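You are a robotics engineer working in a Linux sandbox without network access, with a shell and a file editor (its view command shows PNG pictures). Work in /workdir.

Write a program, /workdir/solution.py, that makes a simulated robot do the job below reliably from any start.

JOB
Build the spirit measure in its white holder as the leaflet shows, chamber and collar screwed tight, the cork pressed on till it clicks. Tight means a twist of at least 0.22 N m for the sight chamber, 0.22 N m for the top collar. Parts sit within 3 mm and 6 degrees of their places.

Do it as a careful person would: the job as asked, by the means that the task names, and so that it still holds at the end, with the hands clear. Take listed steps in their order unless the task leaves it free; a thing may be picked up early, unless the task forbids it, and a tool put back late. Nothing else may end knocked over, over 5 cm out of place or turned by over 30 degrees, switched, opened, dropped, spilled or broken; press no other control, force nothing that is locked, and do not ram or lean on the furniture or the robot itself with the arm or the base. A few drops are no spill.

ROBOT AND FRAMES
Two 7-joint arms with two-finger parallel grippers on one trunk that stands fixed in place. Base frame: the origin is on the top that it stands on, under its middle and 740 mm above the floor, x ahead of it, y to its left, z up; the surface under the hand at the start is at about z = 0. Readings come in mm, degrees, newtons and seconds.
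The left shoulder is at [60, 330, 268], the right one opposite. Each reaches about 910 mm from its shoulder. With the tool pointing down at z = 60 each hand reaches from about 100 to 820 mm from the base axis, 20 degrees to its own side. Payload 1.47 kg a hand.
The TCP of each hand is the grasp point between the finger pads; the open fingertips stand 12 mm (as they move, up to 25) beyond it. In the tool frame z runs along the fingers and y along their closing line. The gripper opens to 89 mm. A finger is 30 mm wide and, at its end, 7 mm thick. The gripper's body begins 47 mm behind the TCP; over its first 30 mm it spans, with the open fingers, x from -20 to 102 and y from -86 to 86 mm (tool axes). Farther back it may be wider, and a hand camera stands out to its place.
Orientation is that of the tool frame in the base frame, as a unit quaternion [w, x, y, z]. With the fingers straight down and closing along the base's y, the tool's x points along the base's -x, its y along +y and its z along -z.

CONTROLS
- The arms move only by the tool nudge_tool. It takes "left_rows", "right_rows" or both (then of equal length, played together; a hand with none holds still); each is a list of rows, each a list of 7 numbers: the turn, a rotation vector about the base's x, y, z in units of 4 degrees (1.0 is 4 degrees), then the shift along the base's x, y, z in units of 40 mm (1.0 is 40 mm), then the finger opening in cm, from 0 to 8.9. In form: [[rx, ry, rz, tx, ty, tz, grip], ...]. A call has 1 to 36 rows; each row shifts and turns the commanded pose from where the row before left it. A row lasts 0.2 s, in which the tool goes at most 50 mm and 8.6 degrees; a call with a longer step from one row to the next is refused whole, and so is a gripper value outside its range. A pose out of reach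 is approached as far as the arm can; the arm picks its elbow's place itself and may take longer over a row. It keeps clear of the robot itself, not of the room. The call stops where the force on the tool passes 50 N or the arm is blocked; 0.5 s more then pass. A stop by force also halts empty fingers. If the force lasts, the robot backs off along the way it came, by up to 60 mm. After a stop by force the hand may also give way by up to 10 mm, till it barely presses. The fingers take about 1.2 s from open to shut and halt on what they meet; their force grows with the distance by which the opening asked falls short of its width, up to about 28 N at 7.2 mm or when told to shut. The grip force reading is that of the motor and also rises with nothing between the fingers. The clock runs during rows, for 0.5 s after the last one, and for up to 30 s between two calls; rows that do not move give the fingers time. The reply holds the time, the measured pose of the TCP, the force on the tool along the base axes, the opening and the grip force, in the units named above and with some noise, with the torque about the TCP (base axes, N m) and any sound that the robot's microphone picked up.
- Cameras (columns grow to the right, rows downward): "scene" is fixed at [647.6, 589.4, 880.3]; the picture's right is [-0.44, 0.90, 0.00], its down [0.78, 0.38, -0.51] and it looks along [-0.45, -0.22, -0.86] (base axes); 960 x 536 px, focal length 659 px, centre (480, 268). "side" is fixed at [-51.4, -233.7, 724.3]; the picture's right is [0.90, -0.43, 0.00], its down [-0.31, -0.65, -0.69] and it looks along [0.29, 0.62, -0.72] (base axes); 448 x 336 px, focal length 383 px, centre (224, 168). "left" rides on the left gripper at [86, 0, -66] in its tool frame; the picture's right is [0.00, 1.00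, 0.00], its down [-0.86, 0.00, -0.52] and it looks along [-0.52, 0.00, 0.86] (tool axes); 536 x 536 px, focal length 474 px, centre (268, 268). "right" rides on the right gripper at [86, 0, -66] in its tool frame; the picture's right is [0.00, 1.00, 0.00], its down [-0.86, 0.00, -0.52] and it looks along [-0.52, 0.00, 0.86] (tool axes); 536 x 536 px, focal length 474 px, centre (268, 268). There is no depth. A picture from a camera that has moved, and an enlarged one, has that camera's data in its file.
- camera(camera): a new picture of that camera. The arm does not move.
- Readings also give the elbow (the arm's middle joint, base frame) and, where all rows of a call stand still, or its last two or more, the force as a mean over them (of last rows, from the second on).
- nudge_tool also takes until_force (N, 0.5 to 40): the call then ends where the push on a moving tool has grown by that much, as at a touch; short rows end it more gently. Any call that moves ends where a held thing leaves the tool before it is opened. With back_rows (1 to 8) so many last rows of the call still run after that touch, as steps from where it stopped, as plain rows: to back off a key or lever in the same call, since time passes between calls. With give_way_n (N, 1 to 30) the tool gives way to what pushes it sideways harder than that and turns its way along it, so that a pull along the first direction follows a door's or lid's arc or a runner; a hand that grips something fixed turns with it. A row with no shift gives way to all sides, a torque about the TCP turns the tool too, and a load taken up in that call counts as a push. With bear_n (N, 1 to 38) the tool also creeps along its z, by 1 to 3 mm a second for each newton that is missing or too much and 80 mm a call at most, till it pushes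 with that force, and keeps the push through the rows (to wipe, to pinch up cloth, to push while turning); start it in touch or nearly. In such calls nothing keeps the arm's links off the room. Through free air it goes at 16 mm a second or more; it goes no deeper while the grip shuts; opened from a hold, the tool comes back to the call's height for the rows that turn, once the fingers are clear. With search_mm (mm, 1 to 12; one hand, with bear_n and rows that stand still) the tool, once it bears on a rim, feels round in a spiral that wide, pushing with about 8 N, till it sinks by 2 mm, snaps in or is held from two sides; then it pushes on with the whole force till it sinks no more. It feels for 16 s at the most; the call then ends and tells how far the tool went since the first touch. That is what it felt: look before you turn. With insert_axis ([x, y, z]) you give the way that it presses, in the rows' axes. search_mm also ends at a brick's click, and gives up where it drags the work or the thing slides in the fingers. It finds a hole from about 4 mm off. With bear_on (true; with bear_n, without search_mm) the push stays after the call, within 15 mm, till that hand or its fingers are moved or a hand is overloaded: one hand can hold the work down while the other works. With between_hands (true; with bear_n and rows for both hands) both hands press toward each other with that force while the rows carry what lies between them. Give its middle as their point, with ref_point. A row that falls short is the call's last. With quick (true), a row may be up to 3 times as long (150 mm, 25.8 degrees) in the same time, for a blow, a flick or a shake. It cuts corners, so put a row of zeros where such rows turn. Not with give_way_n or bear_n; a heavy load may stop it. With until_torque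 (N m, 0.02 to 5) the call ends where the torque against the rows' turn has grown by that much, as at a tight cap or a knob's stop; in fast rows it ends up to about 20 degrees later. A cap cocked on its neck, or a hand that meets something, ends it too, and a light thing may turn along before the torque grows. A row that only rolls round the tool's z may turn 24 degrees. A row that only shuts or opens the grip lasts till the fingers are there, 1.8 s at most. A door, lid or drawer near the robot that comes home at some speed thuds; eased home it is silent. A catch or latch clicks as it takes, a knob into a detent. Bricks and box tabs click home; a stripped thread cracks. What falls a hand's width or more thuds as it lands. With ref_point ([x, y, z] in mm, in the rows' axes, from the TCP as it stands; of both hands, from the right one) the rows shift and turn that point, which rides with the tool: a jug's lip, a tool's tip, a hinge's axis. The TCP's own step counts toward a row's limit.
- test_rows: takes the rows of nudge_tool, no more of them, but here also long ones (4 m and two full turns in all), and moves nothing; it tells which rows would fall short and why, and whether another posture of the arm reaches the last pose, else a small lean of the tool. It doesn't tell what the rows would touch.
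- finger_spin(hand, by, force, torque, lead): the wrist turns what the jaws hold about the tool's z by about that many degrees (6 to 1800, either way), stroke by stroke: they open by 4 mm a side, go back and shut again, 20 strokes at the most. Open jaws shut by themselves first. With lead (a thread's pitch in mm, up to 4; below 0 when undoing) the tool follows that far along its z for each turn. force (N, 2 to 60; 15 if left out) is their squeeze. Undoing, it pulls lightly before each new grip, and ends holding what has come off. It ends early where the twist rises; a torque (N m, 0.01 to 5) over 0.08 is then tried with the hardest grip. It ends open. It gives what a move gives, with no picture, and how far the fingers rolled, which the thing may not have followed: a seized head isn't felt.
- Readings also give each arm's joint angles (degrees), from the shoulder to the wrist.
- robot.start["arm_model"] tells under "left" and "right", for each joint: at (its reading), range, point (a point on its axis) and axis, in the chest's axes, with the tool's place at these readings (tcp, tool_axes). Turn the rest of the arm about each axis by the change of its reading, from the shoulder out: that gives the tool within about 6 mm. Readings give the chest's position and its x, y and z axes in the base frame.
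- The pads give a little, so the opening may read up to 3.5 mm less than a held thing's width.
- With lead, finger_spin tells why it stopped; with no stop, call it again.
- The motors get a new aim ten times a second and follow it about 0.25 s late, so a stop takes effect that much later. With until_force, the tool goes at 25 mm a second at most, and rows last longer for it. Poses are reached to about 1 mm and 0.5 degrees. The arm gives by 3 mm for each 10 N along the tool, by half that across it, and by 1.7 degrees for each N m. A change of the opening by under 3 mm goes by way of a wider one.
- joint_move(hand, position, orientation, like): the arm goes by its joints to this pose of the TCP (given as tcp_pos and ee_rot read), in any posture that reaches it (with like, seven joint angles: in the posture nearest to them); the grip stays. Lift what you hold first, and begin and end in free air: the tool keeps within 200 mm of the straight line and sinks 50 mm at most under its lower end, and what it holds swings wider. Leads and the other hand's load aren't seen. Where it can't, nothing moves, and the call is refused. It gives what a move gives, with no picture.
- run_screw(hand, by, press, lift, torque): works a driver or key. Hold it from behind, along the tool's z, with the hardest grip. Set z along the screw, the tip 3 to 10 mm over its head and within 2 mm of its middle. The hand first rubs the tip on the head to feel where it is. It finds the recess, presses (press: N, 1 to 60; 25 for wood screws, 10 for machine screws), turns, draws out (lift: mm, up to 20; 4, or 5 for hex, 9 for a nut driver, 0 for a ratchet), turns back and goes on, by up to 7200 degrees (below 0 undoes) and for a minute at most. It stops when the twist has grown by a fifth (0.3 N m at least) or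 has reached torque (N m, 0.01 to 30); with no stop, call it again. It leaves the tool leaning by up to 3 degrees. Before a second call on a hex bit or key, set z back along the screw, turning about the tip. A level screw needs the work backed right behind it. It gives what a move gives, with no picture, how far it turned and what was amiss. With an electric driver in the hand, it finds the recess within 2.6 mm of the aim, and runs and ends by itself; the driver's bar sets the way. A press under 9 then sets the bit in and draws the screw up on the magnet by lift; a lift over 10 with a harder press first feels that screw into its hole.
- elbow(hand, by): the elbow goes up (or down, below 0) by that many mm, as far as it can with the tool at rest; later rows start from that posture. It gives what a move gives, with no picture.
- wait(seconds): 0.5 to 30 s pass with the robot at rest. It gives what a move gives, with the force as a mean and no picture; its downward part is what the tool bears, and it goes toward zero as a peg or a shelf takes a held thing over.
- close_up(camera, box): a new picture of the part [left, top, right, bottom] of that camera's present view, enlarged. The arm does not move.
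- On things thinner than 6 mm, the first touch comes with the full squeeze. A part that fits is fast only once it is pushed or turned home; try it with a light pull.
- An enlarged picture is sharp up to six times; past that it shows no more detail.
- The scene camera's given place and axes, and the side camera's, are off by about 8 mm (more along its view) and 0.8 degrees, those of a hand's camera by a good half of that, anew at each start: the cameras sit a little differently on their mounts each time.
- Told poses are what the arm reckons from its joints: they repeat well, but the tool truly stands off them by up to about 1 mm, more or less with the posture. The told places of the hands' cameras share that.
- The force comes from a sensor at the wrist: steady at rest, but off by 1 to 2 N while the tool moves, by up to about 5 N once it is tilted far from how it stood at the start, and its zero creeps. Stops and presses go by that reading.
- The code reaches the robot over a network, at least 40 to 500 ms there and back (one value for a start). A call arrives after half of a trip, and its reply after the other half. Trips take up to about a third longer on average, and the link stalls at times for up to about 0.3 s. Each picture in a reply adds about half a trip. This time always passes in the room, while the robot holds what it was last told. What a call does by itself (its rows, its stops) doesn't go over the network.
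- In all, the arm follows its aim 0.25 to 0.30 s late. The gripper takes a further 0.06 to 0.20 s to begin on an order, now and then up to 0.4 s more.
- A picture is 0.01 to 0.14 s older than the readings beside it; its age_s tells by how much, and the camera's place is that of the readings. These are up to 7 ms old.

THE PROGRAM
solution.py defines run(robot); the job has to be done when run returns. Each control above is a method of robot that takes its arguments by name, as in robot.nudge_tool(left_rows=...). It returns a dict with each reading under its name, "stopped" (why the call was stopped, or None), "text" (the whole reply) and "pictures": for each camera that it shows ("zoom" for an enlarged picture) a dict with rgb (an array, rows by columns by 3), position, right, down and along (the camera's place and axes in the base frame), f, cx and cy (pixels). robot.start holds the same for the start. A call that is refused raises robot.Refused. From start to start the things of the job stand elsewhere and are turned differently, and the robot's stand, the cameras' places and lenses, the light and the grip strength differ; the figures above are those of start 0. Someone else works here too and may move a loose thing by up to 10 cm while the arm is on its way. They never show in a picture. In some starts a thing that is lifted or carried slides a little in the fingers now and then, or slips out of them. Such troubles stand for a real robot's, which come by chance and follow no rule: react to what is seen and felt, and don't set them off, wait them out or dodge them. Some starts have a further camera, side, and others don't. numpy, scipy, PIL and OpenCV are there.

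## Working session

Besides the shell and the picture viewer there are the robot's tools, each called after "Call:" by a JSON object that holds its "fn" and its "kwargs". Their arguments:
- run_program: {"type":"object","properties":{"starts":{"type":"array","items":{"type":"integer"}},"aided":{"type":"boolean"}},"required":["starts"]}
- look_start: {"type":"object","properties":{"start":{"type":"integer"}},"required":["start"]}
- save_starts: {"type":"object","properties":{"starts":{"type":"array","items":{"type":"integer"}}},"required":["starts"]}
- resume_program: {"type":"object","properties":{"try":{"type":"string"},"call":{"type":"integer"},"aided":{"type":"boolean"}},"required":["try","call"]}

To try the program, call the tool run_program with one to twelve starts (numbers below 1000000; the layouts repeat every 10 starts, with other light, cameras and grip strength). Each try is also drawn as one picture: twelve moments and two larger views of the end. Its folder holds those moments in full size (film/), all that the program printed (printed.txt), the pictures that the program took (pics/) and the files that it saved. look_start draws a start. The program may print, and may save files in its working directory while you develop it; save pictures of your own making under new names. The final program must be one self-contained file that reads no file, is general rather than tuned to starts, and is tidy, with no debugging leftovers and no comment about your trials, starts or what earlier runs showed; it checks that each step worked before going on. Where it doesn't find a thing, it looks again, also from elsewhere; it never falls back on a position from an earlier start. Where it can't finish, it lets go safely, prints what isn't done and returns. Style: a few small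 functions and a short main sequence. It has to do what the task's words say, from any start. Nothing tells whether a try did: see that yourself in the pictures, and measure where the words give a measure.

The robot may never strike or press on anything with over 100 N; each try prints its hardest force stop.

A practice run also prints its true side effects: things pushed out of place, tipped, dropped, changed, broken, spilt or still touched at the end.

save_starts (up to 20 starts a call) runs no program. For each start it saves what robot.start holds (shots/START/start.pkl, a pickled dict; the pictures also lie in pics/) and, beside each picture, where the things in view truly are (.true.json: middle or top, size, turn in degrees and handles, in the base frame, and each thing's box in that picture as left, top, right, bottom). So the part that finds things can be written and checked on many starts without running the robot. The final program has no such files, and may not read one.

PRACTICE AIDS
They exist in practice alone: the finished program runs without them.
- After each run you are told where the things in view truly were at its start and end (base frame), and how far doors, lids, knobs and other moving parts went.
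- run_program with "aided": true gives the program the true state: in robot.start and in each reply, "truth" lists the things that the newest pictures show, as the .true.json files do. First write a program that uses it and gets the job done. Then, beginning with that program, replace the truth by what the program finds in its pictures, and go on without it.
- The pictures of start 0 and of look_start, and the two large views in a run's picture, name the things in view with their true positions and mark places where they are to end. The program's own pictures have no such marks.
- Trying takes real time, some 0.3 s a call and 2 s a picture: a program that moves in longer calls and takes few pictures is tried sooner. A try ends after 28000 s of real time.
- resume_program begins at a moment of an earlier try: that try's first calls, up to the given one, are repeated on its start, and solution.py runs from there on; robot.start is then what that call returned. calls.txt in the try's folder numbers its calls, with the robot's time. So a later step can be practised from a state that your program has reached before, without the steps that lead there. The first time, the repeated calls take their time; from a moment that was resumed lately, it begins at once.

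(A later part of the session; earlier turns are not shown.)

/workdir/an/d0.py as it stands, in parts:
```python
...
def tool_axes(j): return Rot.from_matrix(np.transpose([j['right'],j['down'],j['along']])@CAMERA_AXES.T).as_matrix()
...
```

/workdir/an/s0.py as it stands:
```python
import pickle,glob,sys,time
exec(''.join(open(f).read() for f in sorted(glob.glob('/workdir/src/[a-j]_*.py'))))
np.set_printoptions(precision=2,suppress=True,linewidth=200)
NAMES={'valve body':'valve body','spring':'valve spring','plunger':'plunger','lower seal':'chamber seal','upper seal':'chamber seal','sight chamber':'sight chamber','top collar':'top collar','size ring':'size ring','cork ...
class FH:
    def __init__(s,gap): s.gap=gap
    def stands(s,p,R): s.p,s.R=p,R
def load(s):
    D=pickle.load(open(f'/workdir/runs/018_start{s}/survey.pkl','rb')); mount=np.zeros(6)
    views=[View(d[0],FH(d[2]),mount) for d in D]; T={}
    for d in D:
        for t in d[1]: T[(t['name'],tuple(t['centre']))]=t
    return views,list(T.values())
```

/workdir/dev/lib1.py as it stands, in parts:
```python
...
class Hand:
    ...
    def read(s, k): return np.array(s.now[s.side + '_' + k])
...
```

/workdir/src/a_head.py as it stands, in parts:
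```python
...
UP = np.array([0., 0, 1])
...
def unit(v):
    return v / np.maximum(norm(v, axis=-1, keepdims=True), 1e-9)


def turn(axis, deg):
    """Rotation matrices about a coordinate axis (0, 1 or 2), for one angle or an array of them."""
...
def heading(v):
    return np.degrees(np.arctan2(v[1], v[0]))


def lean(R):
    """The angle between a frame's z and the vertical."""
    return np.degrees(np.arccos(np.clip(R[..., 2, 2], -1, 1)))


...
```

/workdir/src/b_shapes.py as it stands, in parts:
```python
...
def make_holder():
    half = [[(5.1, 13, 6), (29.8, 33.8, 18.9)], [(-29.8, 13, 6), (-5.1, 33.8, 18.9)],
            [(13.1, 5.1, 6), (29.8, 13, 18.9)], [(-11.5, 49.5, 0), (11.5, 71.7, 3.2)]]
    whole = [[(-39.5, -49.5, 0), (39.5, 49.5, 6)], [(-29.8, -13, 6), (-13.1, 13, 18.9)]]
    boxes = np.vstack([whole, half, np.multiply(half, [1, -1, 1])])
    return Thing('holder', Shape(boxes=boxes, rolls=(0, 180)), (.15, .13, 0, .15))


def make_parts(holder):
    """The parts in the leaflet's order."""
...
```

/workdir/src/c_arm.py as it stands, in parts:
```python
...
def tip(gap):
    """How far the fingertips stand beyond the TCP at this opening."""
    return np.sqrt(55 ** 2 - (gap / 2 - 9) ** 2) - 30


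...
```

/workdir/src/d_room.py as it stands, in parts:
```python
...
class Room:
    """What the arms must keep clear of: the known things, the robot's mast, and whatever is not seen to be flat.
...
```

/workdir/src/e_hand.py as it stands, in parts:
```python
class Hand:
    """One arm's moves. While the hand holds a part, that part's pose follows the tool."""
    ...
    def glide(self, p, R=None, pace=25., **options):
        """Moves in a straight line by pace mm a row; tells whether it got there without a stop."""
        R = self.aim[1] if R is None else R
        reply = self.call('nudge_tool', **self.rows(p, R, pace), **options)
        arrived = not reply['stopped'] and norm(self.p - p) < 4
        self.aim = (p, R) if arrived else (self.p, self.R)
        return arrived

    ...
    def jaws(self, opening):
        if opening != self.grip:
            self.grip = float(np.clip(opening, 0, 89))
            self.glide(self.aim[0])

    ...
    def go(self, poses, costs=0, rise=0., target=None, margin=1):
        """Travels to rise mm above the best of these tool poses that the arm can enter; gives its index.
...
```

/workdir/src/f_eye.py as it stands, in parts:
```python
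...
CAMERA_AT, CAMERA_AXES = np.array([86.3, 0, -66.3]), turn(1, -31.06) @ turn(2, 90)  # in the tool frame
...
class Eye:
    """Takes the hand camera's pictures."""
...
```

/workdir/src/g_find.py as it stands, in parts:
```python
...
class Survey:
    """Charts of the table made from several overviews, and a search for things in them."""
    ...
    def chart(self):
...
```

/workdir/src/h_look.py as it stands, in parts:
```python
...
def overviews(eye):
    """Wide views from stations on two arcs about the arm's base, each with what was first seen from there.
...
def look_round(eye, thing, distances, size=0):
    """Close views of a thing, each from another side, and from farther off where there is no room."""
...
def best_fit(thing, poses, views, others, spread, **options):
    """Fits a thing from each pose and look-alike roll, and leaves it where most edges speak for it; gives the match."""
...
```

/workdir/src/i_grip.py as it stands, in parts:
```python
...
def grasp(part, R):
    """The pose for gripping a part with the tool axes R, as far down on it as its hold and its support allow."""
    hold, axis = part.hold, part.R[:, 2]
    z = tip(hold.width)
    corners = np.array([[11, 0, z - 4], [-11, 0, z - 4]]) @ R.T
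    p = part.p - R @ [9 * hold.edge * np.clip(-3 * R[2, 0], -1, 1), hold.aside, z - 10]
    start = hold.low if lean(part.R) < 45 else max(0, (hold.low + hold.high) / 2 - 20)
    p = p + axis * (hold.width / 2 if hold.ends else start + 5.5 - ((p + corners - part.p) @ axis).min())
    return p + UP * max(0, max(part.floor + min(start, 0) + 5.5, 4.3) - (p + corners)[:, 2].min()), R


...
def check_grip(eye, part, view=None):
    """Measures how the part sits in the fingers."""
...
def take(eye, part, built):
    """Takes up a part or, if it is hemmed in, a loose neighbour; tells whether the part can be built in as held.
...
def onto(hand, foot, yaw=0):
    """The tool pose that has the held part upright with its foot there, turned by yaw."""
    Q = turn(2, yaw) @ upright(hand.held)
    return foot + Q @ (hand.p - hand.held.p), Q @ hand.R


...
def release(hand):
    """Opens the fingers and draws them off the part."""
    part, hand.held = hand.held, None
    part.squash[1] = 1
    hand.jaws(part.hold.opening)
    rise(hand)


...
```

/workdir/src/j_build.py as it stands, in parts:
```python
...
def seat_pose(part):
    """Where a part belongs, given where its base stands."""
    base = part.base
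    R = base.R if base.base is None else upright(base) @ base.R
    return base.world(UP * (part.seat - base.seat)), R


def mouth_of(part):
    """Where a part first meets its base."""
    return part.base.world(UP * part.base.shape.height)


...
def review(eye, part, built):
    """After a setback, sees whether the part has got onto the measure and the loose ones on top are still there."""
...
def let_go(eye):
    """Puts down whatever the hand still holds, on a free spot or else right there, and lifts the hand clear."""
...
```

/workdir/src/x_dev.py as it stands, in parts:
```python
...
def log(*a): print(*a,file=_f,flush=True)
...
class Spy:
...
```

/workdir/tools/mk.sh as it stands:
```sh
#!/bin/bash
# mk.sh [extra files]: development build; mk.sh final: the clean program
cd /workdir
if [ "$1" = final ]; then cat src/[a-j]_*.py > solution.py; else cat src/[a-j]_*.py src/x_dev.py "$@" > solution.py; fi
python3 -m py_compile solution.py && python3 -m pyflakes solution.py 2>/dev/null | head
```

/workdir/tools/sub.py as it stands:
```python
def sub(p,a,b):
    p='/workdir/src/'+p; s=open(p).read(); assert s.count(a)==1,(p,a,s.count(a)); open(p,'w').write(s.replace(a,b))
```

View /workdir/runs/050_start200/film.png

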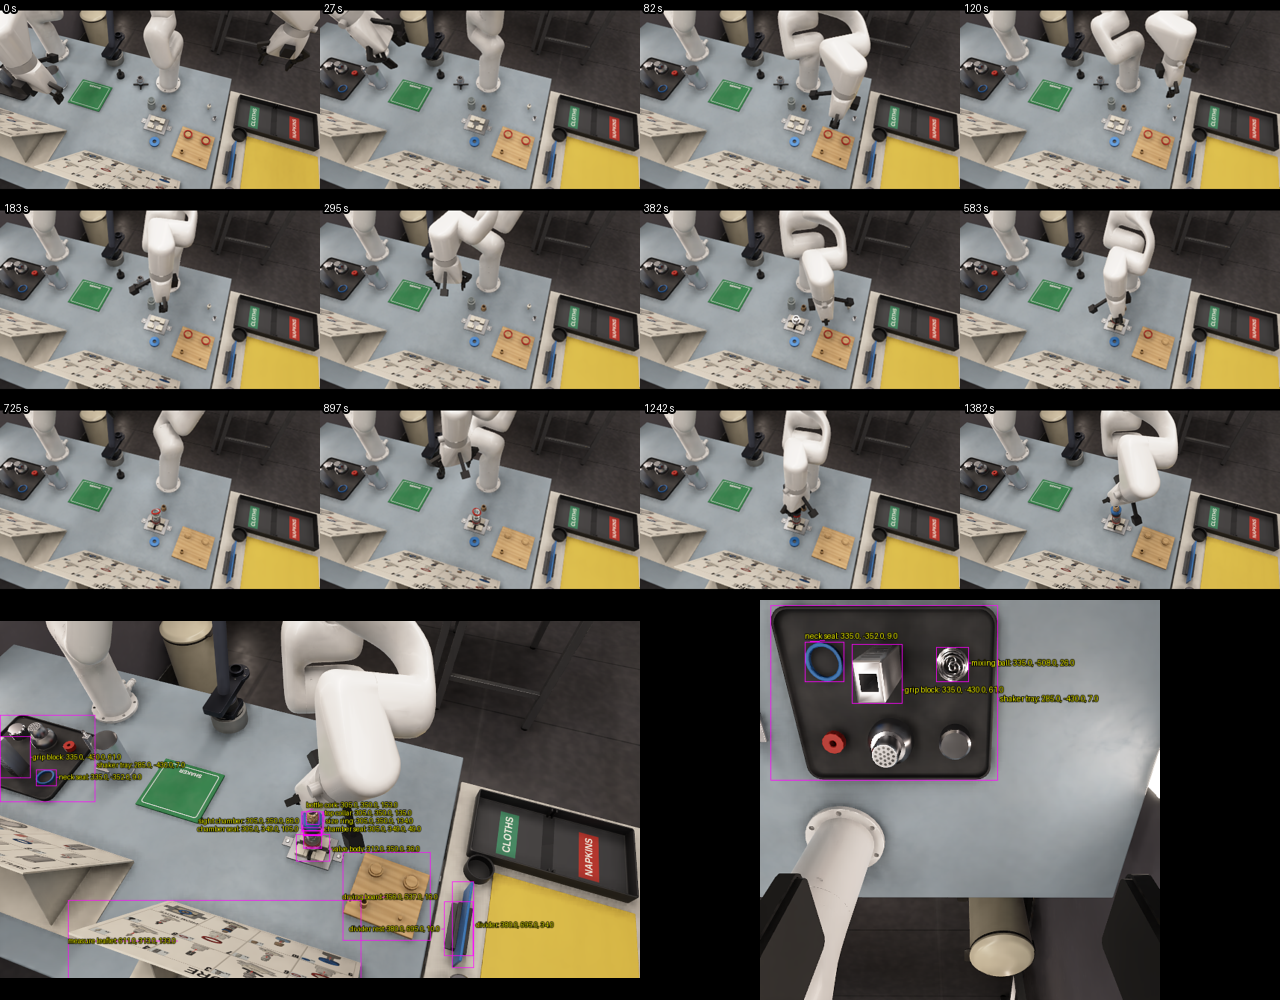

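```bash
cd /workdir; ls runs/050_start200/pics | grep png | tr '\n' ' ' | cut -c1-3500; echo; sed -n '255,330p' runs/050_start200/calls.txt | cut -c1-140
```

```text
000_left.png 000_right.png 000_scene.png 000_side.png 005_left.png 008_left.png 010_left.png 013_left.png 016_left.png 020_left.png 022_left.png 025_left.png 029_left.png 035_left.png 038_left.png 042_zoom.png 044_zoom.png 048_zoom.png 051_zoom.png 054_zoom.png 056_zoom.png 059_zoom.png 061_zoom.png 064_zoom.png 066_zoom.png 069_zoom.png 071_zoom.png 075_zoom.png 077_zoom.png 082_zoom.png 085_zoom.png 089_zoom.png 091_zoom.png 095_zoom.png 097_zoom.png 101_zoom.png 103_zoom.png 111_zoom.png 119_left.png 123_left.png 125_left.png 127_left.png 130_left.png 133_left.png 135_left.png 139_left.png 142_left.png 146_left.png 150_left.png 153_zoom.png 156_zoom.png 160_zoom.png 163_zoom.png 166_zoom.png 171_zoom.png 177_zoom.png 183_zoom.png 191_zoom.png 193_zoom.png 199_zoom.png 206_zoom.png 212_zoom.png 216_zoom.png 218_zoom.png 225_zoom.png 231_zoom.png 238_zoom.png 242_zoom.png 244_zoom.png 250_zoom.png 256_zoom.png 262_zoom.png 265_zoom.png 267_zoom.png 270_zoom.png 272_zoom.png 274_zoom.png 278_zoom.png 283_zoom.png 289_zoom.png 292_zoom.png 294_zoom.png 301_zoom.png 308_zoom.png 313_zoom.png 319_zoom.png 323_zoom.png 325_zoom.png 327_zoom.png 333_left.png 336_left.png 338_left.png 340_left.png 343_left.png 346_left.png 348_left.png 351_left.png 354_left.png 358_left.png 361_left.png 365_zoom.png 367_zoom.png 372_zoom.png 378_zoom.png 381_zoom.png 385_left.png 388_left.png 390_left.png 392_left.png 395_left.png 398_left.png 400_left.png 403_left.png 406_left.png 410_left.png 414_left.png 417_zoom.png 420_zoom.png 425_zoom.png 432_zoom.png 434_zoom.png 439_left.png 442_left.png 444_left.png 446_left.png 449_left.png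 452_left.png 454_left.png 457_left.png 460_left.png 464_left.png 468_left.png 471_zoom.png 474_zoom.png 479_zoom.png 485_zoom.png 487_zoom.png 492_left.png 495_left.png 497_left.png 499_left.png 502_left.png 505_left.png 507_left.png 510_left.png 513_left.png 517_left.png 520_left.png 525_zoom.png 528_zoom.png 531_zoom.png 534_zoom.png 539_zoom.png 545_zoom.png 547_zoom.png 552_left.png 555_left.png 557_left.png 559_left.png 562_left.png 565_left.png 567_left.png 570_left.png 573_left.png 577_left.png 580_left.png 583_zoom.png 585_zoom.png 591_zoom.png 597_zoom.png 599_zoom.png 603_left.png 606_left.png 608_left.png 610_left.png 613_left.png 616_left.png 618_left.png 621_left.png 624_left.png 628_left.png 632_left.png 635_zoom.png 637_zoom.png 639_zoom.png 641_zoom.png 646_zoom.png 652_zoom.png 654_zoom.png 659_left.png 663_left.png 665_left.png 667_left.png 670_left.png 673_left.png 675_left.png 678_left.png 681_left.png 685_left.png 688_left.png 691_zoom.png 694_zoom.png 700_zoom.png 706_zoom.png 709_zoom.png 711_zoom.png 714_zoom.png 716_zoom.png 718_zoom.png 721_zoom.png 727_zoom.png 733_zoom.png 737_zoom.png 739_zoom.png 745_zoom.png 753_zoom.png 759_zoom.png 765_zoom.png 769_zoom.png 771_zoom.png 777_zoom.png 783_zoom.png 789_zoom.png 793_zoom.png 795_zoom.png 801_zoom.png 

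255 486.8 s nudge_tool
256 488.4 s nudge_tool
257 488.5 s close_up
258 490.9 s joint_move
259 490.9 s test_rows
260 490.9 s close_up
261 495.1 s nudge_tool
262 495.2 s close_up
263 496.7 s nudge_tool
264 497.7 s nudge_tool
265 499.3 s nudge_tool
266 500.5 s nudge_tool
267 502.1 s nudge_tool
268 502.2 s close_up
269 505.0 s joint_move
270 505.0 s test_rows
271 508.6 s nudge_tool
272 583.5 s finger_spin
273 585.1 s nudge_tool
274 585.1 s close_up
275 587.1 s nudge_tool
276 589.5 s joint_move
277 589.6 s test_rows
278 593.0 s nudge_tool
279 593.0 s close_up
280 594.0 s nudge_tool
281 595.4 s nudge_tool
282 596.6 s nudge_tool
283 598.0 s nudge_tool
284 599.6 s nudge_tool
285 599.7 s close_up
286 602.2 s joint_move
287 603.1 s joint_move
288 603.2 s test_rows
289 603.2 s close_up
290 605.2 s nudge_tool
291 605.2 s close_up
292 607.0 s nudge_tool
293 607.2 s close_up
294 609.4 s nudge_tool
295 611.5 s joint_move
296 613.6 s joint_move
297 615.7 s joint_move
298 615.7 s camera
299 617.0 s joint_move
300 618.3 s joint_move
301 618.3 s camera
302 620.7 s joint_move
303 620.8 s camera
304 622.5 s joint_move
305 622.6 s camera
306 623.8 s joint_move
307 625.0 s joint_move
308 625.1 s camera
309 626.5 s joint_move
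310 627.8 s joint_move
311 627.8 s camera
312 629.5 s joint_move
313 629.5 s camera
314 631.6 s joint_move
315 632.8 s joint_move
316 633.0 s camera
317 634.2 s joint_move
318 636.3 s joint_move
319 636.3 s camera
320 639.9 s joint_move
321 642.6 s joint_move
322 645.4 s joint_move
323 645.4 s camera
324 646.8 s joint_move
325 648.0 s joint_move
326 648.0 s camera
327 652.7 s joint_move
328 654.8 s joint_move
329 654.8 s close_up
330 658.2 s joint_move
```

```bash
cd /workdir; cat > an/mont.py <<'E'
import sys,cv2,numpy as np
run=sys.argv[1]; ims=[]
for n in sys.argv[2:]:
    im=cv2.imread(f'/workdir/runs/{run}/pics/{int(n):03d}_zoom.png'); im=cv2.resize((255*(im/255.)**.75).astype(np.uint8)[::-1,::-1],(320,320),interpolation=cv2.INTER_AREA); cv2.putText(im,n,(3,20),0,.7,(0,255,255),2); ims.append(im)
while len(ims)%5: ims.append(np.zeros_like(ims[0]))
cv2.imwrite('/tmp/a.png',np.vstack([np.hstack(ims[i:i+5]) for i in range(0,len(ims),5)]))
E
python3 an/mont.py 050_start200 308 313 319 323 325 327 365 367 372 378 381 417 420 425 432 434 691 694 700 706
```

```text
(no output)
```

View /tmp/a.png

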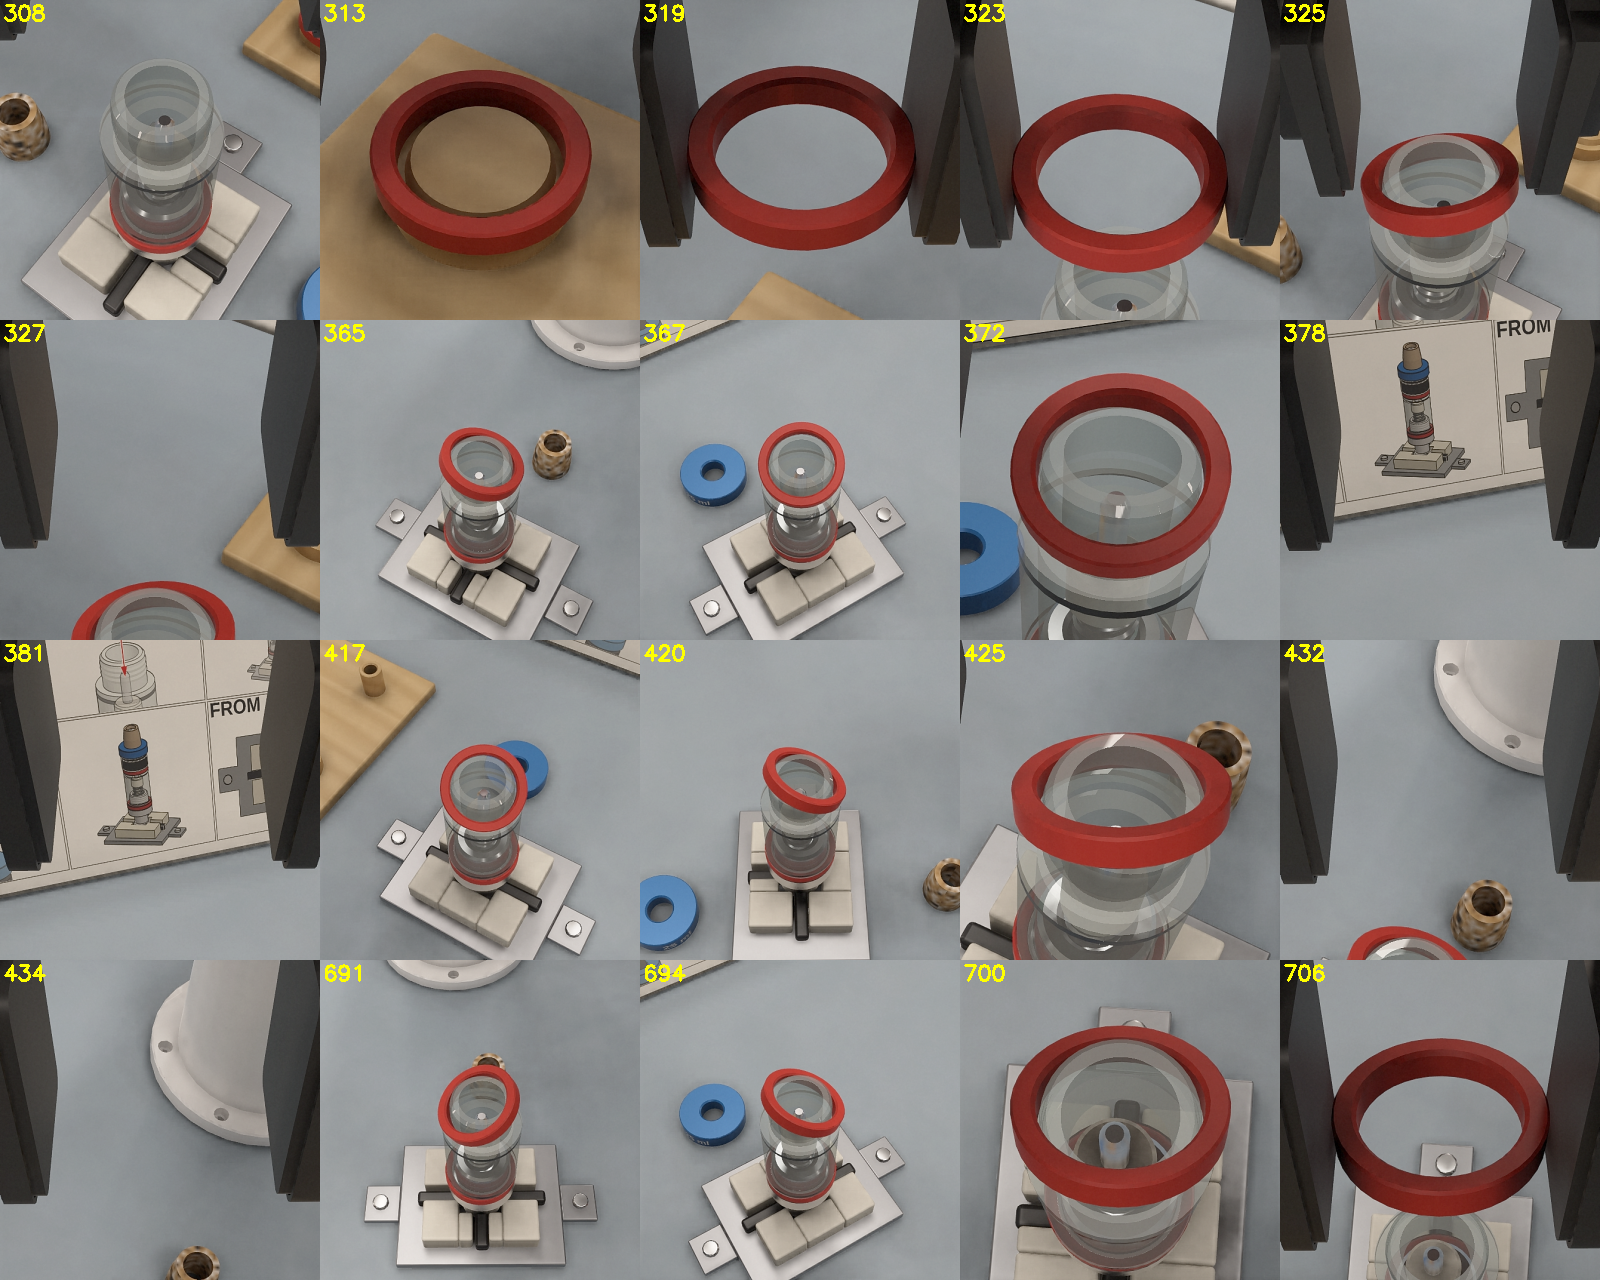

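```bash
cd /workdir; cat src/y_resume.py tools/mkres.sh; ls ex; grep -a -l "PICK.*seal" runs/04*/log.txt | head -0; for f in runs/0[34]*/log.txt; do grep -a -E "FIT pick .*seal" $f | awk -v f=$f '{for(i=1;i<=NF;i++) if($i ~ /^lean=/){l=substr($i,6); if(l+0>8) print f, $0}}'; done | cut -c1-190
```

```text
def restore(robot,path):
    st=pickle.load(open(path,'rb')); robot=Spy(robot); robot.start={**robot.start,**st['start']}
    holder=make_holder(); parts=make_parts(holder); room=Room([holder,*parts])
    for t,(p,R) in zip(room.things,st['things']): t.p,t.R=p,R
    for t,l in zip(room.things,st.get('loose',[])): t.loose=l
    room.inland=np.float64(st['inland']); room.bare=st['bare']
    hand=Hand(robot,'left',room); hand.grip=st['grip']; hand.aim=st['aim']; eye=Eye(hand); eye.mount[:]=st['mount']
    return robot,eye,holder,parts,parts[:st['built']] if isinstance(st['built'],int) else [p for p in parts if p.name in st['built']]
def truth(eye,name):
    r=eye.hand.robot.camera(camera='left'); log('  TRUTH',[(np.round(x['centre'],1).tolist(),x.get('tilt')) for x in r.get('truth',[]) if x['name']==name])
def run(robot):
    try: experiment(robot)
    except Exception: log(traceback.format_exc())
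    log(f"END t={DEV['t']:.0f} real={time.time()-_T0:.0f} calls={DEV['calls']}")
#!/bin/bash
# mkres.sh run call nparts : resume build that adds the next nparts parts (with locate after a setback)
cat > /workdir/ex/res.py <<F
def experiment(robot):
    robot,eye,holder,parts,built=restore(robot,'/workdir/runs/$1/state_$2.pkl'); goal=len(built)+$3
    for k in range(${4:-3}):
        try:
            if k or ${5:-0}: eye.hand.whim=k; locate(eye,holder,parts,built)
            for part in (part for part in parts if part not in built):
                if part.p is None: raise Trouble(f'the {part.name} was not found')
                add(eye,part,built); built.append(part)
                if len(built)>=goal: return
        except Trouble as why:
            print('Setback:',why); let_go(eye)
F
/workdir/tools/mk.sh src/y_resume.py ex/res.py
e1.py
e2.py
e20.py
e3.py
e4.py
e5.py
e6.py
e7.py
ends.py
inject.py
res.py
runs/030_start4/log.txt   FIT pick lower seal v54 m=0.67 p=[306.2 300.9  59.4] d=[ 0.2 -0.5  0. ] lean=18.2 yaw=60 ERR=[ 1.4 -0.2  0.3] tilt=18
runs/031_start100/log.txt   FIT pick lower seal v62 m=0.45 p=[306.4 350.2  58.8] d=[-0.7 -1.  -0.5] lean=28.0 yaw=113 ERR=[ 0.8 -0.5 -1.5] tilt=24
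runs/032_start105/log.txt   FIT pick lower seal v60 m=0.70 p=[254.4 551.2  59.6] d=[ 0.  -0.1  0.5] lean=24.4 yaw=61 ERR=[-0.3  0.4 -0.7] tilt=24
runs/035_start104/log.txt   FIT pick upper seal v75 m=0.65 p=[305.1 301.5 113.1] d=[-0.5  0.1  0.8] lean=26.6 yaw=1 ERR=[ 0.4  0.7 -0.2] tilt=27
runs/035_start104/log.txt   FIT pick upper seal v87 m=0.65 p=[305.2 301.7 113.6] d=[-0.6  0.2  0.8] lean=28.4 yaw=1 ERR=[-0.4  0.6 -0.8] tilt=28
runs/035_start104/log.txt   FIT pick upper seal v94 m=0.66 p=[306.4 302.2 113.9] d=[-1.  -0.4  1.4] lean=38.6 yaw=60 ERR=[-0.   0.3 -0.8] tilt=38
runs/035_start104/log.txt   FIT pick upper seal v106 m=0.64 p=[304.8 301.  112.5] d=[-0.5 -0.3  0.8] lean=17.3 yaw=1 ERR=[ 0.5  0.6 -0.6] tilt=17
runs/035_start110/log.txt   FIT pick lower seal v58 m=0.62 p=[304.8 348.6  60.1] d=[-0.  -0.4  0.6] lean=21.2 yaw=180 ERR=[-0.3 -0.7 -0.1] tilt=20
runs/035_start110/log.txt   FIT pick lower seal v70 m=0.68 p=[304.6 348.2  59.4] d=[-0.7 -0.9  0.3] lean=25.1 yaw=61 ERR=[-0.9 -1.6 -0.9] tilt=25
runs/035_start110/log.txt   FIT pick lower seal v83 m=0.62 p=[304.  349.7  58.5] d=[-0.7  1.   0.4] lean=16.9 yaw=1 ERR=[-0.5 -0.   0.3] tilt=16
runs/035_start110/log.txt   FIT pick upper seal v139 m=0.74 p=[283.6 461.9   6.1] d=[ 2.1 -1.3 -0.3] lean=19.3 yaw=-3 ERR=[ 0.1 -1.  -0.1] tilt=20
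runs/035_start112/log.txt   FIT pick upper seal v93 m=0.68 p=[305.  400.6 113.8] d=[-0.8  0.1  0.2] lean=27.3 yaw=1 ERR=[-0.7  0.2  0.4] tilt=27
runs/035_start114/log.txt   FIT pick lower seal v53 m=0.68 p=[306.  300.4  59.4] d=[-0.3 -0.2  0.5] lean=20.3 yaw=60 ERR=[1.  0.5 0.2] tilt=20
runs/036_start118/log.txt   FIT pick lower seal v80 m=0.59 p=[305.3 449.1  58.9] d=[0.4 0.1 0. ] lean=21.3 yaw=-179 ERR=[ 0.3 -0.5 -0.3] tilt=20
runs/036_start118/log.txt   FIT pick lower seal v93 m=0.75 p=[305.2 448.2  59. ] d=[-0.5 -0.4  0.2] lean=19.0 yaw=1 ERR=[-0.7 -0.7 -1.1] tilt=19
runs/045_start131/log.txt   FIT pick lower seal v68 m=0.69 p=[305.6 451.8  60.3] d=[ 0.3 -0.5  0.7] lean=39.1 yaw=121 ERR=[ 1.1 -0.4 -0.4] tilt=39
runs/046_start130/log.txt   FIT pick lower seal v86 m=0.66 p=[303.9 347.7  60.2] d=[0.2 0.3 0.3] lean=39.1 yaw=-119 ERR=[-0.3  0.3 -0.4] tilt=38
runs/046_start130/log.txt   FIT pick lower seal v95 m=0.64 p=[305.2 349.   60.9] d=[-0.9 -0.3  0.3] lean=36.2 yaw=-1 ERR=[-2.1 -0.4  0.3] tilt=35
runs/046_start131/log.txt   FIT pick lower seal v52 m=0.72 p=[266.9 516.2   2.9] d=[-0.  -0.3 -0.4] lean=9.9 yaw=-1 ERR=[-0.1 -0.3 -0.2] tilt=171
runs/046_start131/log.txt   FIT pick lower seal v60 m=0.70 p=[305.9 452.1  60.2] d=[ 0.2 -0.5  0.4] lean=39.0 yaw=123 ERR=[ 0.5 -0.1 -0.5] tilt=141
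runs/046_start132/log.txt   FIT pick lower seal v102 m=0.72 p=[306.7 399.8  59.8] d=[-0.3 -0.7  0.5] lean=37.2 yaw=61 ERR=[-0.8 -1.2  0.2] tilt=37
runs/046_start134/log.txt   FIT pick upper seal v96 m=0.69 p=[317.7 440.   15.9] d=[ 0.5 -0.6 -0.5] lean=19.5 yaw=75 ERR=[-0.3 -1.  -0.3] tilt=19
runs/046_start134/log.txt   FIT pick upper seal v105 m=0.65 p=[304.2 301.1 110.3] d=[0.  0.5 1. ] lean=12.9 yaw=-60 ERR=[-0.4  0.6  0.2] tilt=13
runs/046_start135/log.txt   FIT pick lower seal v87 m=0.71 p=[254.8 551.1  60.5] d=[ 0.7 -1.5  1.5] lean=35.0 yaw=120 ERR=[ 0.6 -0.6 -0.1] tilt=35
runs/049_start156/log.txt   FIT pick lower seal v68 m=0.75 p=[227.3 488.9   9.2] d=[-0.4  0.6 -0.1] lean=29.1 yaw=-60 ERR=[-0.1  0.5 -0.1] tilt=29
runs/049_start156/log.txt   FIT pick lower seal v83 m=0.72 p=[304.4 402.3  59.7] d=[ 0.1 -0.2  0.6] lean=36.8 yaw=120 ERR=[ 0.3 -0.2  0.1] tilt=37
```

```bash
cd /workdir; for r in 035_start104:v75 035_start104:v87 035_start104:v94 035_start112:v93 045_start131:v68 046_start130:v86 046_start135:v87 049_start156:v83; do echo "== $r"; grep -a -A8 -E "FIT pick .*seal ${r#*:} " runs/${r%:*}/log.txt | cut -c1-150 | sed -n '1p;3,9p' | grep -a -v test_rows; done; python3 - <<'E'
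import json,numpy as np
exec(open('/workdir/an/d0.py').read())
for n in (325,372,378,425,432,479,485,539,545,591,597,646,652,700,706):
    j=json.load(open(f'/workdir/runs/050_start200/pics/{n:03d}_zoom.json')); R=tool_axes(j); print(n,j['position']-R@CAMERA_AT,'lean',round(180-lean(R)),'yaw',round(heading(-R[:,0])),'z',R[:,2],'y',R[:,1])
E
```

```text
== 035_start104:v75
  FIT pick upper seal v75 m=0.65 p=[305.1 301.5 113.1] d=[-0.5  0.1  0.8] lean=26.6 yaw=1 ERR=[ 0.4  0.7 -0.2] tilt=27
    #263 562s nudge 4 p=[305.1 301.2 133.8] lean=27 yaw=-171 gap=54.0 g=0.0 F=[-0.6  0.5 -0.7]    
    #264 563s nudge  p=[305.1 301.2 133.9] lean=27 yaw=-171 gap=38.9 g=0.8 F=[-0.4 -0.2 -0.5]    
    #265 567s nudge  p=[305.2 301.5 193.6] lean=27 yaw=-171 gap=38.4 g=0.4 F=[-0.3  0.3 -1. ]    
    #266 568s nudge  p=[309.8 302.2 213.2] lean=27 yaw=-171 gap=38.4 g=0.6 F=[-0.6  0.3 -0.8]    
  JUMP [ 1.4 -0.7  0.2]
  FIT check_grip upper seal v76 m=0.72 p=[310.4 302.7 190.9] d=[-0. -0. -0.] lean=25.5 yaw=-171 ERR=[ 0.6  1.  -0.4] tilt=26
PUT_ON upper seal call 267 t=568 real=596
== 035_start104:v87
  FIT pick upper seal v87 m=0.65 p=[305.2 301.7 113.6] d=[-0.6  0.2  0.8] lean=28.4 yaw=1 ERR=[-0.4  0.6 -0.8] tilt=28
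    #292 608s nudge 4 p=[304.9 302.2 134.1] lean=28 yaw=177 gap=54.3 g=0.0 F=[-0.2  0.  -0.7]    
    #293 609s nudge  p=[305.7 302.4 134.5] lean=28 yaw=177 gap=38.9 g=10.3 F=[-0.3 -0.8 -0.1]    
    #294 611s nudge  p=[304.9 302.4 147.2] lean=28 yaw=177 gap=44.0 g=1.4 F=[-0.1  0.6 -0.1]  stopped in row 5 (left hand): the held thing left the to
    #295 612s nudge  p=[309.7 302.4 166.6] lean=28 yaw=177 gap=38.1 g=0.2 F=[-0.3  0.4 -0.7]    
  JUMP [ 1.2 -0.7  0.1]
  FIT check_grip upper seal v88 m=0.16 p=[312.1 302.8 145.6] d=[ 0.1 -0.1  0.2] lean=25.8 yaw=177 ERR=[ 5.4 -0.3 31.3] tilt=38
  FIT check_grip upper seal v89 m=0.17 p=[311.6 302.8 142.9] d=[-0.  -0.1  0.1] lean=23.6 yaw=177 ERR=[ 4.8 -0.2 28.6] tilt=38
== 035_start104:v94
  FIT pick upper seal v94 m=0.66 p=[306.4 302.2 113.9] d=[-1.  -0.4  1.4] lean=38.6 yaw=60 ERR=[-0.   0.3 -0.8] tilt=38
    #342 684s nudge 4 p=[310.4 305.2 134.1] lean=39 yaw=-145 gap=54.3 g=0.0 F=[-0.1 -0.1 -0.6]    
    #343 685s nudge  p=[310.6 305.1 134.1] lean=39 yaw=-145 gap=38.9 g=2.8 F=[ 0.  -0.1 -0.8]    
    #344 689s nudge  p=[310.5 305.6 194.5] lean=39 yaw=-145 gap=38.1 g=0.7 F=[-0.7  0.2 -0.8]    
    #345 690s nudge  p=[314.9 309.1 213.1] lean=39 yaw=-145 gap=38.1 g=0.4 F=[ 0.1  0.1 -0.7]    
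  JUMP [ 1.5 -0.3 -0.2]
  FIT check_grip upper seal v95 m=0.72 p=[310.8 306.3 190.6] d=[ 0. -0. -0.] lean=36.4 yaw=-145 ERR=[ 0.3  0.3 -1. ] tilt=36
  SLID upper seal [ 1.4 -0.1  1.7] 2.2
== 035_start112:v93
  FIT pick upper seal v93 m=0.68 p=[305.  400.6 113.8] d=[-0.8  0.1  0.2] lean=27.3 yaw=1 ERR=[-0.7  0.2  0.4] tilt=27
    #383 856s nudge 4 p=[306.4 401.6 133. ] lean=27 yaw=-157 gap=54.4 g=0.1 F=[0.7 0.7 0.5]    
    #384 858s nudge  p=[306.5 401.5 133.2] lean=27 yaw=-157 gap=38.5 g=0.1 F=[1.  0.2 0.7]    
    #385 862s nudge  p=[306.4 401.3 193.7] lean=27 yaw=-157 gap=38.5 g=0.1 F=[0.5 0.6 0.5]    
    #386 864s nudge  p=[310.8 402.9 213.2] lean=27 yaw=-157 gap=38.5 g=0.1 F=[0.4 0.1 0.5]    
  JUMP [ 0.3 -1.9  0.2]
  FIT check_grip upper seal v94 m=0.74 p=[309.8 403.5 190.1] d=[0. 0. 0.] lean=22.3 yaw=-157 ERR=[0.8 1.  0.9] tilt=23
  SLID upper seal [ 2.3 -1.1  2.8] 5.3
== 045_start131:v68
  FIT pick lower seal v68 m=0.69 p=[305.6 451.8  60.3] d=[ 0.3 -0.5  0.7] lean=39.1 yaw=121 ERR=[ 1.1 -0.4 -0.4] tilt=39
    #284 477s nudge 4 p=[303.9 455.7  79.6] lean=39 yaw=-76 gap=54.4 g=0.1 F=[0.8 0.7 0.3]    
    #285 478s nudge  p=[303.9 455.8  79.5] lean=39 yaw=-76 gap=38.4 g=2.5 F=[0.8 0.6 0.1]    
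    #286 482s nudge  p=[304.3 456.4 140.7] lean=39 yaw=-76 gap=37.7 g=0.8 F=[0.7 0.6 0.1]    
    #287 483s nudge  p=[302.4 462.3 159.6] lean=39 yaw=-76 gap=37.7 g=0.7 F=[0.6 0.6 0.2]    
  FIT check_grip lower seal v69 m=0.77 p=[303.  459.4 137.9] d=[-0.  0.  0.] lean=39.1 yaw=-76 ERR=[-0.4  0.2  0.2] tilt=40
  SLID lower seal [ 2.6 -0.1  1.1] 0.6
PUT_ON lower seal call 288 t=483 real=590
== 046_start130:v86
  FIT pick lower seal v86 m=0.66 p=[303.9 347.7  60.2] d=[0.2 0.3 0.3] lean=39.1 yaw=-119 ERR=[-0.3  0.3 -0.4] tilt=38
    #436 754s nudge 4 p=[301.8 341.3  82.3] lean=12 yaw=36 gap=54.5 g=0.0 F=[ 0.6  0.6 -1.2]    
    #437 756s nudge  p=[301.7 341.3  82.3] lean=12 yaw=36 gap=38.9 g=2.9 F=[ 0.6  0.5 -0.8]    
    #438 759s nudge  p=[301.4 341.5 142.6] lean=12 yaw=36 gap=37.5 g=0.0 F=[ 0.4  0.5 -0.9]    
    #439 760s nudge  p=[300.9 339.7 162. ] lean=12 yaw=36 gap=37.5 g=0.1 F=[ 0.8  0.8 -0.6]    
  FIT check_grip lower seal v87 m=0.09 p=[302.7 346.1 139.4] d=[ 0.1  0.  -0.1] lean=39.4 yaw=30 ERR=[-7.5 -5.4 78.8] tilt=35
  FIT check_grip lower seal v88 m=0.09 p=[305.2 347.5 137.5] d=[-0.  -0.1 -0. ] lean=31.7 yaw=32 ERR=[-4.7 -3.7 77. ] tilt=35
  TROUBLE in pick: the lower seal is not seen in the fingers
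== 046_start135:v87
  FIT pick lower seal v87 m=0.71 p=[254.8 551.1  60.5] d=[ 0.7 -1.5  1.5] lean=35.0 yaw=120 ERR=[ 0.6 -0.6 -0.1] tilt=35
    #433 831s nudge 4 p=[252.6 552.9  79.5] lean=35 yaw=-46 gap=54.0 g=0.1 F=[-0.2 -0.3  0.2]    
    #434 833s nudge  p=[252.6 553.   79.6] lean=35 yaw=-46 gap=38.9 g=1.2 F=[-0.2 -0.2  0.4]    
    #435 836s nudge  p=[252.6 553.1 139.8] lean=35 yaw=-46 gap=38.3 g=0.8 F=[-0.2 -0.3  0.2]    
    #436 838s nudge  p=[248.6 556.9 159.7] lean=35 yaw=-46 gap=38.3 g=0.8 F=[0.  0.  0.3]    
  FIT check_grip lower seal v88 m=0.35 p=[250.2 555.7 139.6] d=[-0.1  0.   0. ] lean=34.5 yaw=-46 ERR=[ 0.1 -0.1  4.1] tilt=36
  FIT check_grip lower seal v89 m=0.71 p=[250.1 555.4 136.1] d=[-0.  0.  0.] lean=35.5 yaw=-46 ERR=[-0.  -0.3  0.5] tilt=36
  SLID lower seal [3.2 0.1 3.2] 1.3
== 049_start156:v83
  FIT pick lower seal v83 m=0.72 p=[304.4 402.3  59.7] d=[ 0.1 -0.2  0.6] lean=36.8 yaw=120 ERR=[ 0.3 -0.2  0.1] tilt=37
    #383 723s nudge 4 p=[302.5 404.9  79.4] lean=37 yaw=-55 gap=54.2 g=0.0 F=[-0.2  0.4 -0.6]    
    #384 725s nudge  p=[302.4 404.9  79.3] lean=37 yaw=-55 gap=38.6 g=3.0 F=[-0.3  0.2 -0.5]    
    #385 728s nudge  p=[302.1 405.4 139.4] lean=37 yaw=-55 gap=37.8 g=0.8 F=[-0.3  0.2 -0.5]    
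    #386 730s nudge  p=[298.2 409.8 158.1] lean=37 yaw=-55 gap=37.4 g=0.5 F=[-0.7 -0.3 -0.4]    
  FIT check_grip lower seal v84 m=0.75 p=[299.4 407.9 136.1] d=[-0.  0.  0.] lean=36.8 yaw=-55 ERR=[-0.6  1.4  0.5] tilt=37
  SLID lower seal [ 2.3 -0.1  1.4] 1.4
PUT_ON lower seal call 387 t=730 real=915
325 [302.68 349.79 150.37] lean 2 yaw 120 z [ 0.02  0.02 -1.  ] y [-0.86 -0.5  -0.03]
372 [303.56 351.86 152.06] lean 9 yaw -19 z [ 0.11 -0.13 -0.99] y [ 0.34  0.94 -0.08]
378 [303.8  351.47 213.52] lean 9 yaw -19 z [ 0.11 -0.13 -0.99] y [ 0.34  0.94 -0.08]
425 [302.35 342.92 156.78] lean 12 yaw -156 z [ 0.09  0.18 -0.98] y [ 0.42 -0.9  -0.13]
432 [301.88 342.98 216.06] lean 12 yaw -156 z [ 0.09  0.18 -0.98] y [ 0.42 -0.9  -0.13]
479 [300.72 350.03 155.73] lean 3 yaw 173 z [-0.05  0.01 -1.  ] y [-0.13 -0.99 -0.  ]
485 [300.55 350.59 216.16] lean 3 yaw 173 z [-0.05  0.01 -1.  ] y [-0.13 -0.99 -0.  ]
539 [303.65 353.94 154.48] lean 8 yaw 144 z [-0.   -0.14 -0.99] y [-0.59 -0.8   0.11]
545 [303.78 354.32 214.55] lean 8 yaw 144 z [-0.   -0.14 -0.99] y [-0.59 -0.8   0.11]
591 [299.02 350.95 155.11] lean 8 yaw -147 z [ 0.02 -0.13 -0.99] y [ 0.55 -0.83  0.12]
597 [298.84 350.48 214.96] lean 8 yaw -147 z [ 0.02 -0.13 -0.99] y [ 0.55 -0.83  0.12]
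646 [305.01 345.58 155.02] lean 17 yaw 100 z [-0.06  0.29 -0.96] y [-0.98 -0.17  0.  ]
652 [305.7  346.18 216.57] lean 17 yaw 100 z [-0.05  0.29 -0.96] y [-0.98 -0.17 -0.  ]
700 [304.95 344.1  154.32] lean 27 yaw -85 z [-0.04  0.45 -0.89] y [ 1.    0.08 -0.  ]
706 [304.79 344.44 212.95] lean 27 yaw -85 z [-0.04  0.45 -0.89] y [1.   0.08 0.  ]
```

```bash
cd /workdir; python3 - <<'E'
exec(open('/workdir/tools/sub.py').read())
sub('i_grip.py',"""    hold, axis = part.hold, part.R[:, 2]
    z = tip(hold.width)
    corners = np.array([[11, 0, z - 4], [-11, 0, z - 4]]) @ R.T
    p = part.p - R @ [9 * hold.edge * np.clip(-3 * R[2, 0], -1, 1), hold.aside, z - 10]
    start = hold.low if lean(part.R) < 45 else max(0, (hold.low + hold.high) / 2 - 20)
""","""    hold, axis, standing = part.hold, part.R[:, 2], lean(part.R) < 45
    z, slope = tip(hold.width), R[:, 0] @ unit(UP + axis * standing)
    corners = np.array([[11, 0, z - 4], [-11, 0, z - 4]]) @ R.T
    p = part.p - R @ [9 * hold.edge * np.clip(-3 * slope, -1, 1), hold.aside, z - 10]
    start = hold.low if standing else max(0, (hold.low + hold.high) / 2 - 20)
""")
E
cat > ex/e30.py <<'E'
def setup(robot,n,hp):
    robot=Spy(robot); robot.start={**pickle.load(open('/workdir/shots/200/start.pkl','rb')),**{k:v for k,v in robot.start.items() if k.startswith(('left_','right_'))}}
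    holder=make_holder(); parts=make_parts(holder); room=Room([holder,*parts]); hand=Hand(robot,'left',room); eye=Eye(hand)
    holder.p=np.array(hp,float)
    for t in parts[:n]: t.p,t.R=seat_pose(t); t.loose=False
    hand.jaws(89); hand.glide(hand.p+UP*60)
    survey=Survey(overviews(eye),hand.arm.shoulder); room.chart(survey.bare|survey.mat); room.bare=survey.bare
    views=look_round(eye,holder,(210,260,210,260))+[o.view for o in survey.views]
    best_fit(holder,[(holder.p,holder.R)],views,parts[:n],[3,3,0,0,0,3],loose=[3,3,7,.4,.4,.4])
    for t in parts[:n]: t.p,t.R=seat_pose(t)
    return eye,holder,parts,parts[:n]
def experiment(robot):
    global PITCHES
    eye,holder,parts,built=setup(robot,5,(305,350,0)); part=parts[5]; hand=eye.hand; rng=np.random.default_rng(0)
    for k in range(8):
        hand.whim=k
        try:
            review(eye,part,built)
            if part.p is None: return
            PITCHES=(20,30,-20,-30)
            take(eye,part,built); log('RESULT taken')
            a=turn(2,rng.uniform(0,360))[:,0]
            hand.go([onto(hand,mouth_of(part)+UP*10,y) for y in range(0,360,15)],0,22,part); check_grip(eye,part)
            hand.glide(*onto(hand,mouth_of(part)+a*rng.uniform(2.5,4)+UP*3),pace=4,until_force=4); release(hand)
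        except Trouble as e: log('RESULT',e); let_go(eye)
E
tools/mk.sh src/y_resume.py ex/e30.py
```

```text
(no output)
```

Call:
{"fn": "save_starts", "kwargs": {"starts": [200]}}

```text
shots/200: start.pkl, pics/000_scene.true.json, pics/000_right.true.json, pics/000_left.true.json, pics/000_side.true.json
```

Call:
{"fn": "resume_program", "kwargs": {"try": "050_start200", "call": 294, "aided": true}}

```text
start 200: the program ran to its end; ended at 941 s after 202 calls; force stops 0; side effects: none; picture: runs/052_start200/film.png
truly, at the start (base frame, mm): valve body middle [121.0, 202.0, 30.0], turned -70.0 degrees; valve spring middle [196.0, 595.0, 13.0], turned -118.0 degrees; plunger middle [147.0, 558.0, 25.0], turned 119.0 degrees; chamber seal middle [318.0, 580.0, 21.0], turned -3.0 degrees; chamber seal middle [314.0, 500.0, 21.0], turned -3.0 degrees; size ring middle [389.0, 370.0, 6.0], turned -146.0 degrees; sight chamber middle [221.0, 296.0, 34.0], turned -58.0 degrees; top collar middle [97.0, 79.0, 27.0], turned 56.0 degrees; bottle cork middle [216.0, 356.0, 13.0], turned -73.0 degrees; linen organiser middle [152.0, 860.0, 18.0], turned -180.0 degrees; shaker leaflet middle [559.0, -230.0, 133.0], turned -90.0 degrees; shaker mat middle [255.0, -15.0, 3.0], turned -90.0 degrees; measure leaflet middle [611.0, 313.0, 133.0], turned -89.0 degrees; small shaker middle [250.0, -203.0, 68.0], turned -90.0 degrees; divider middle [380.0, 695.0, 34.0], turned 180.0 degrees; divider rest middle [380.0, 695.0, 10.0], turned 180.0 degrees
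truly, at the end (base frame, mm): valve body middle [311.0, 351.0, 36.0], turned -91.0 degrees; plunger middle [305.0, 351.0, 83.0], turned 28.0 degrees; chamber seal middle [305.0, 350.0, 49.0], turned -49.0 degrees; chamber seal middle [304.0, 342.0, 116.0], turned -157.0 degrees; size ring middle [389.0, 370.0, 6.0], turned -146.0 degrees; sight chamber middle [305.0, 351.0, 86.0], turned -37.0 degrees; top collar middle [97.0, 79.0, 27.0], turned 56.0 degrees; bottle cork middle [216.0, 356.0, 13.0], turned -73.0 degrees; drying board middle [356.0, 537.0, 16.0], turned -93.0 degrees; measure leaflet middle [611.0, 313.0, 133.0], turned -89.0 degrees; grip block middle [335.0, -430.0, 61.0], turned -90.0 degrees; mixing ball middle [335.0, -508.0, 26.0], turned 0.0 degrees; shaker tray middle [285.0, -430.0, 7.0], turned -90.0 degrees; shaker mat middle [255.0, -15.0, 3.0], turned -90.0 degrees; neck seal middle [335.0, -352.0, 9.0], turned 0.0 degrees; divider middle [380.0, 695.0, 34.0], turned 180.0 degrees
```

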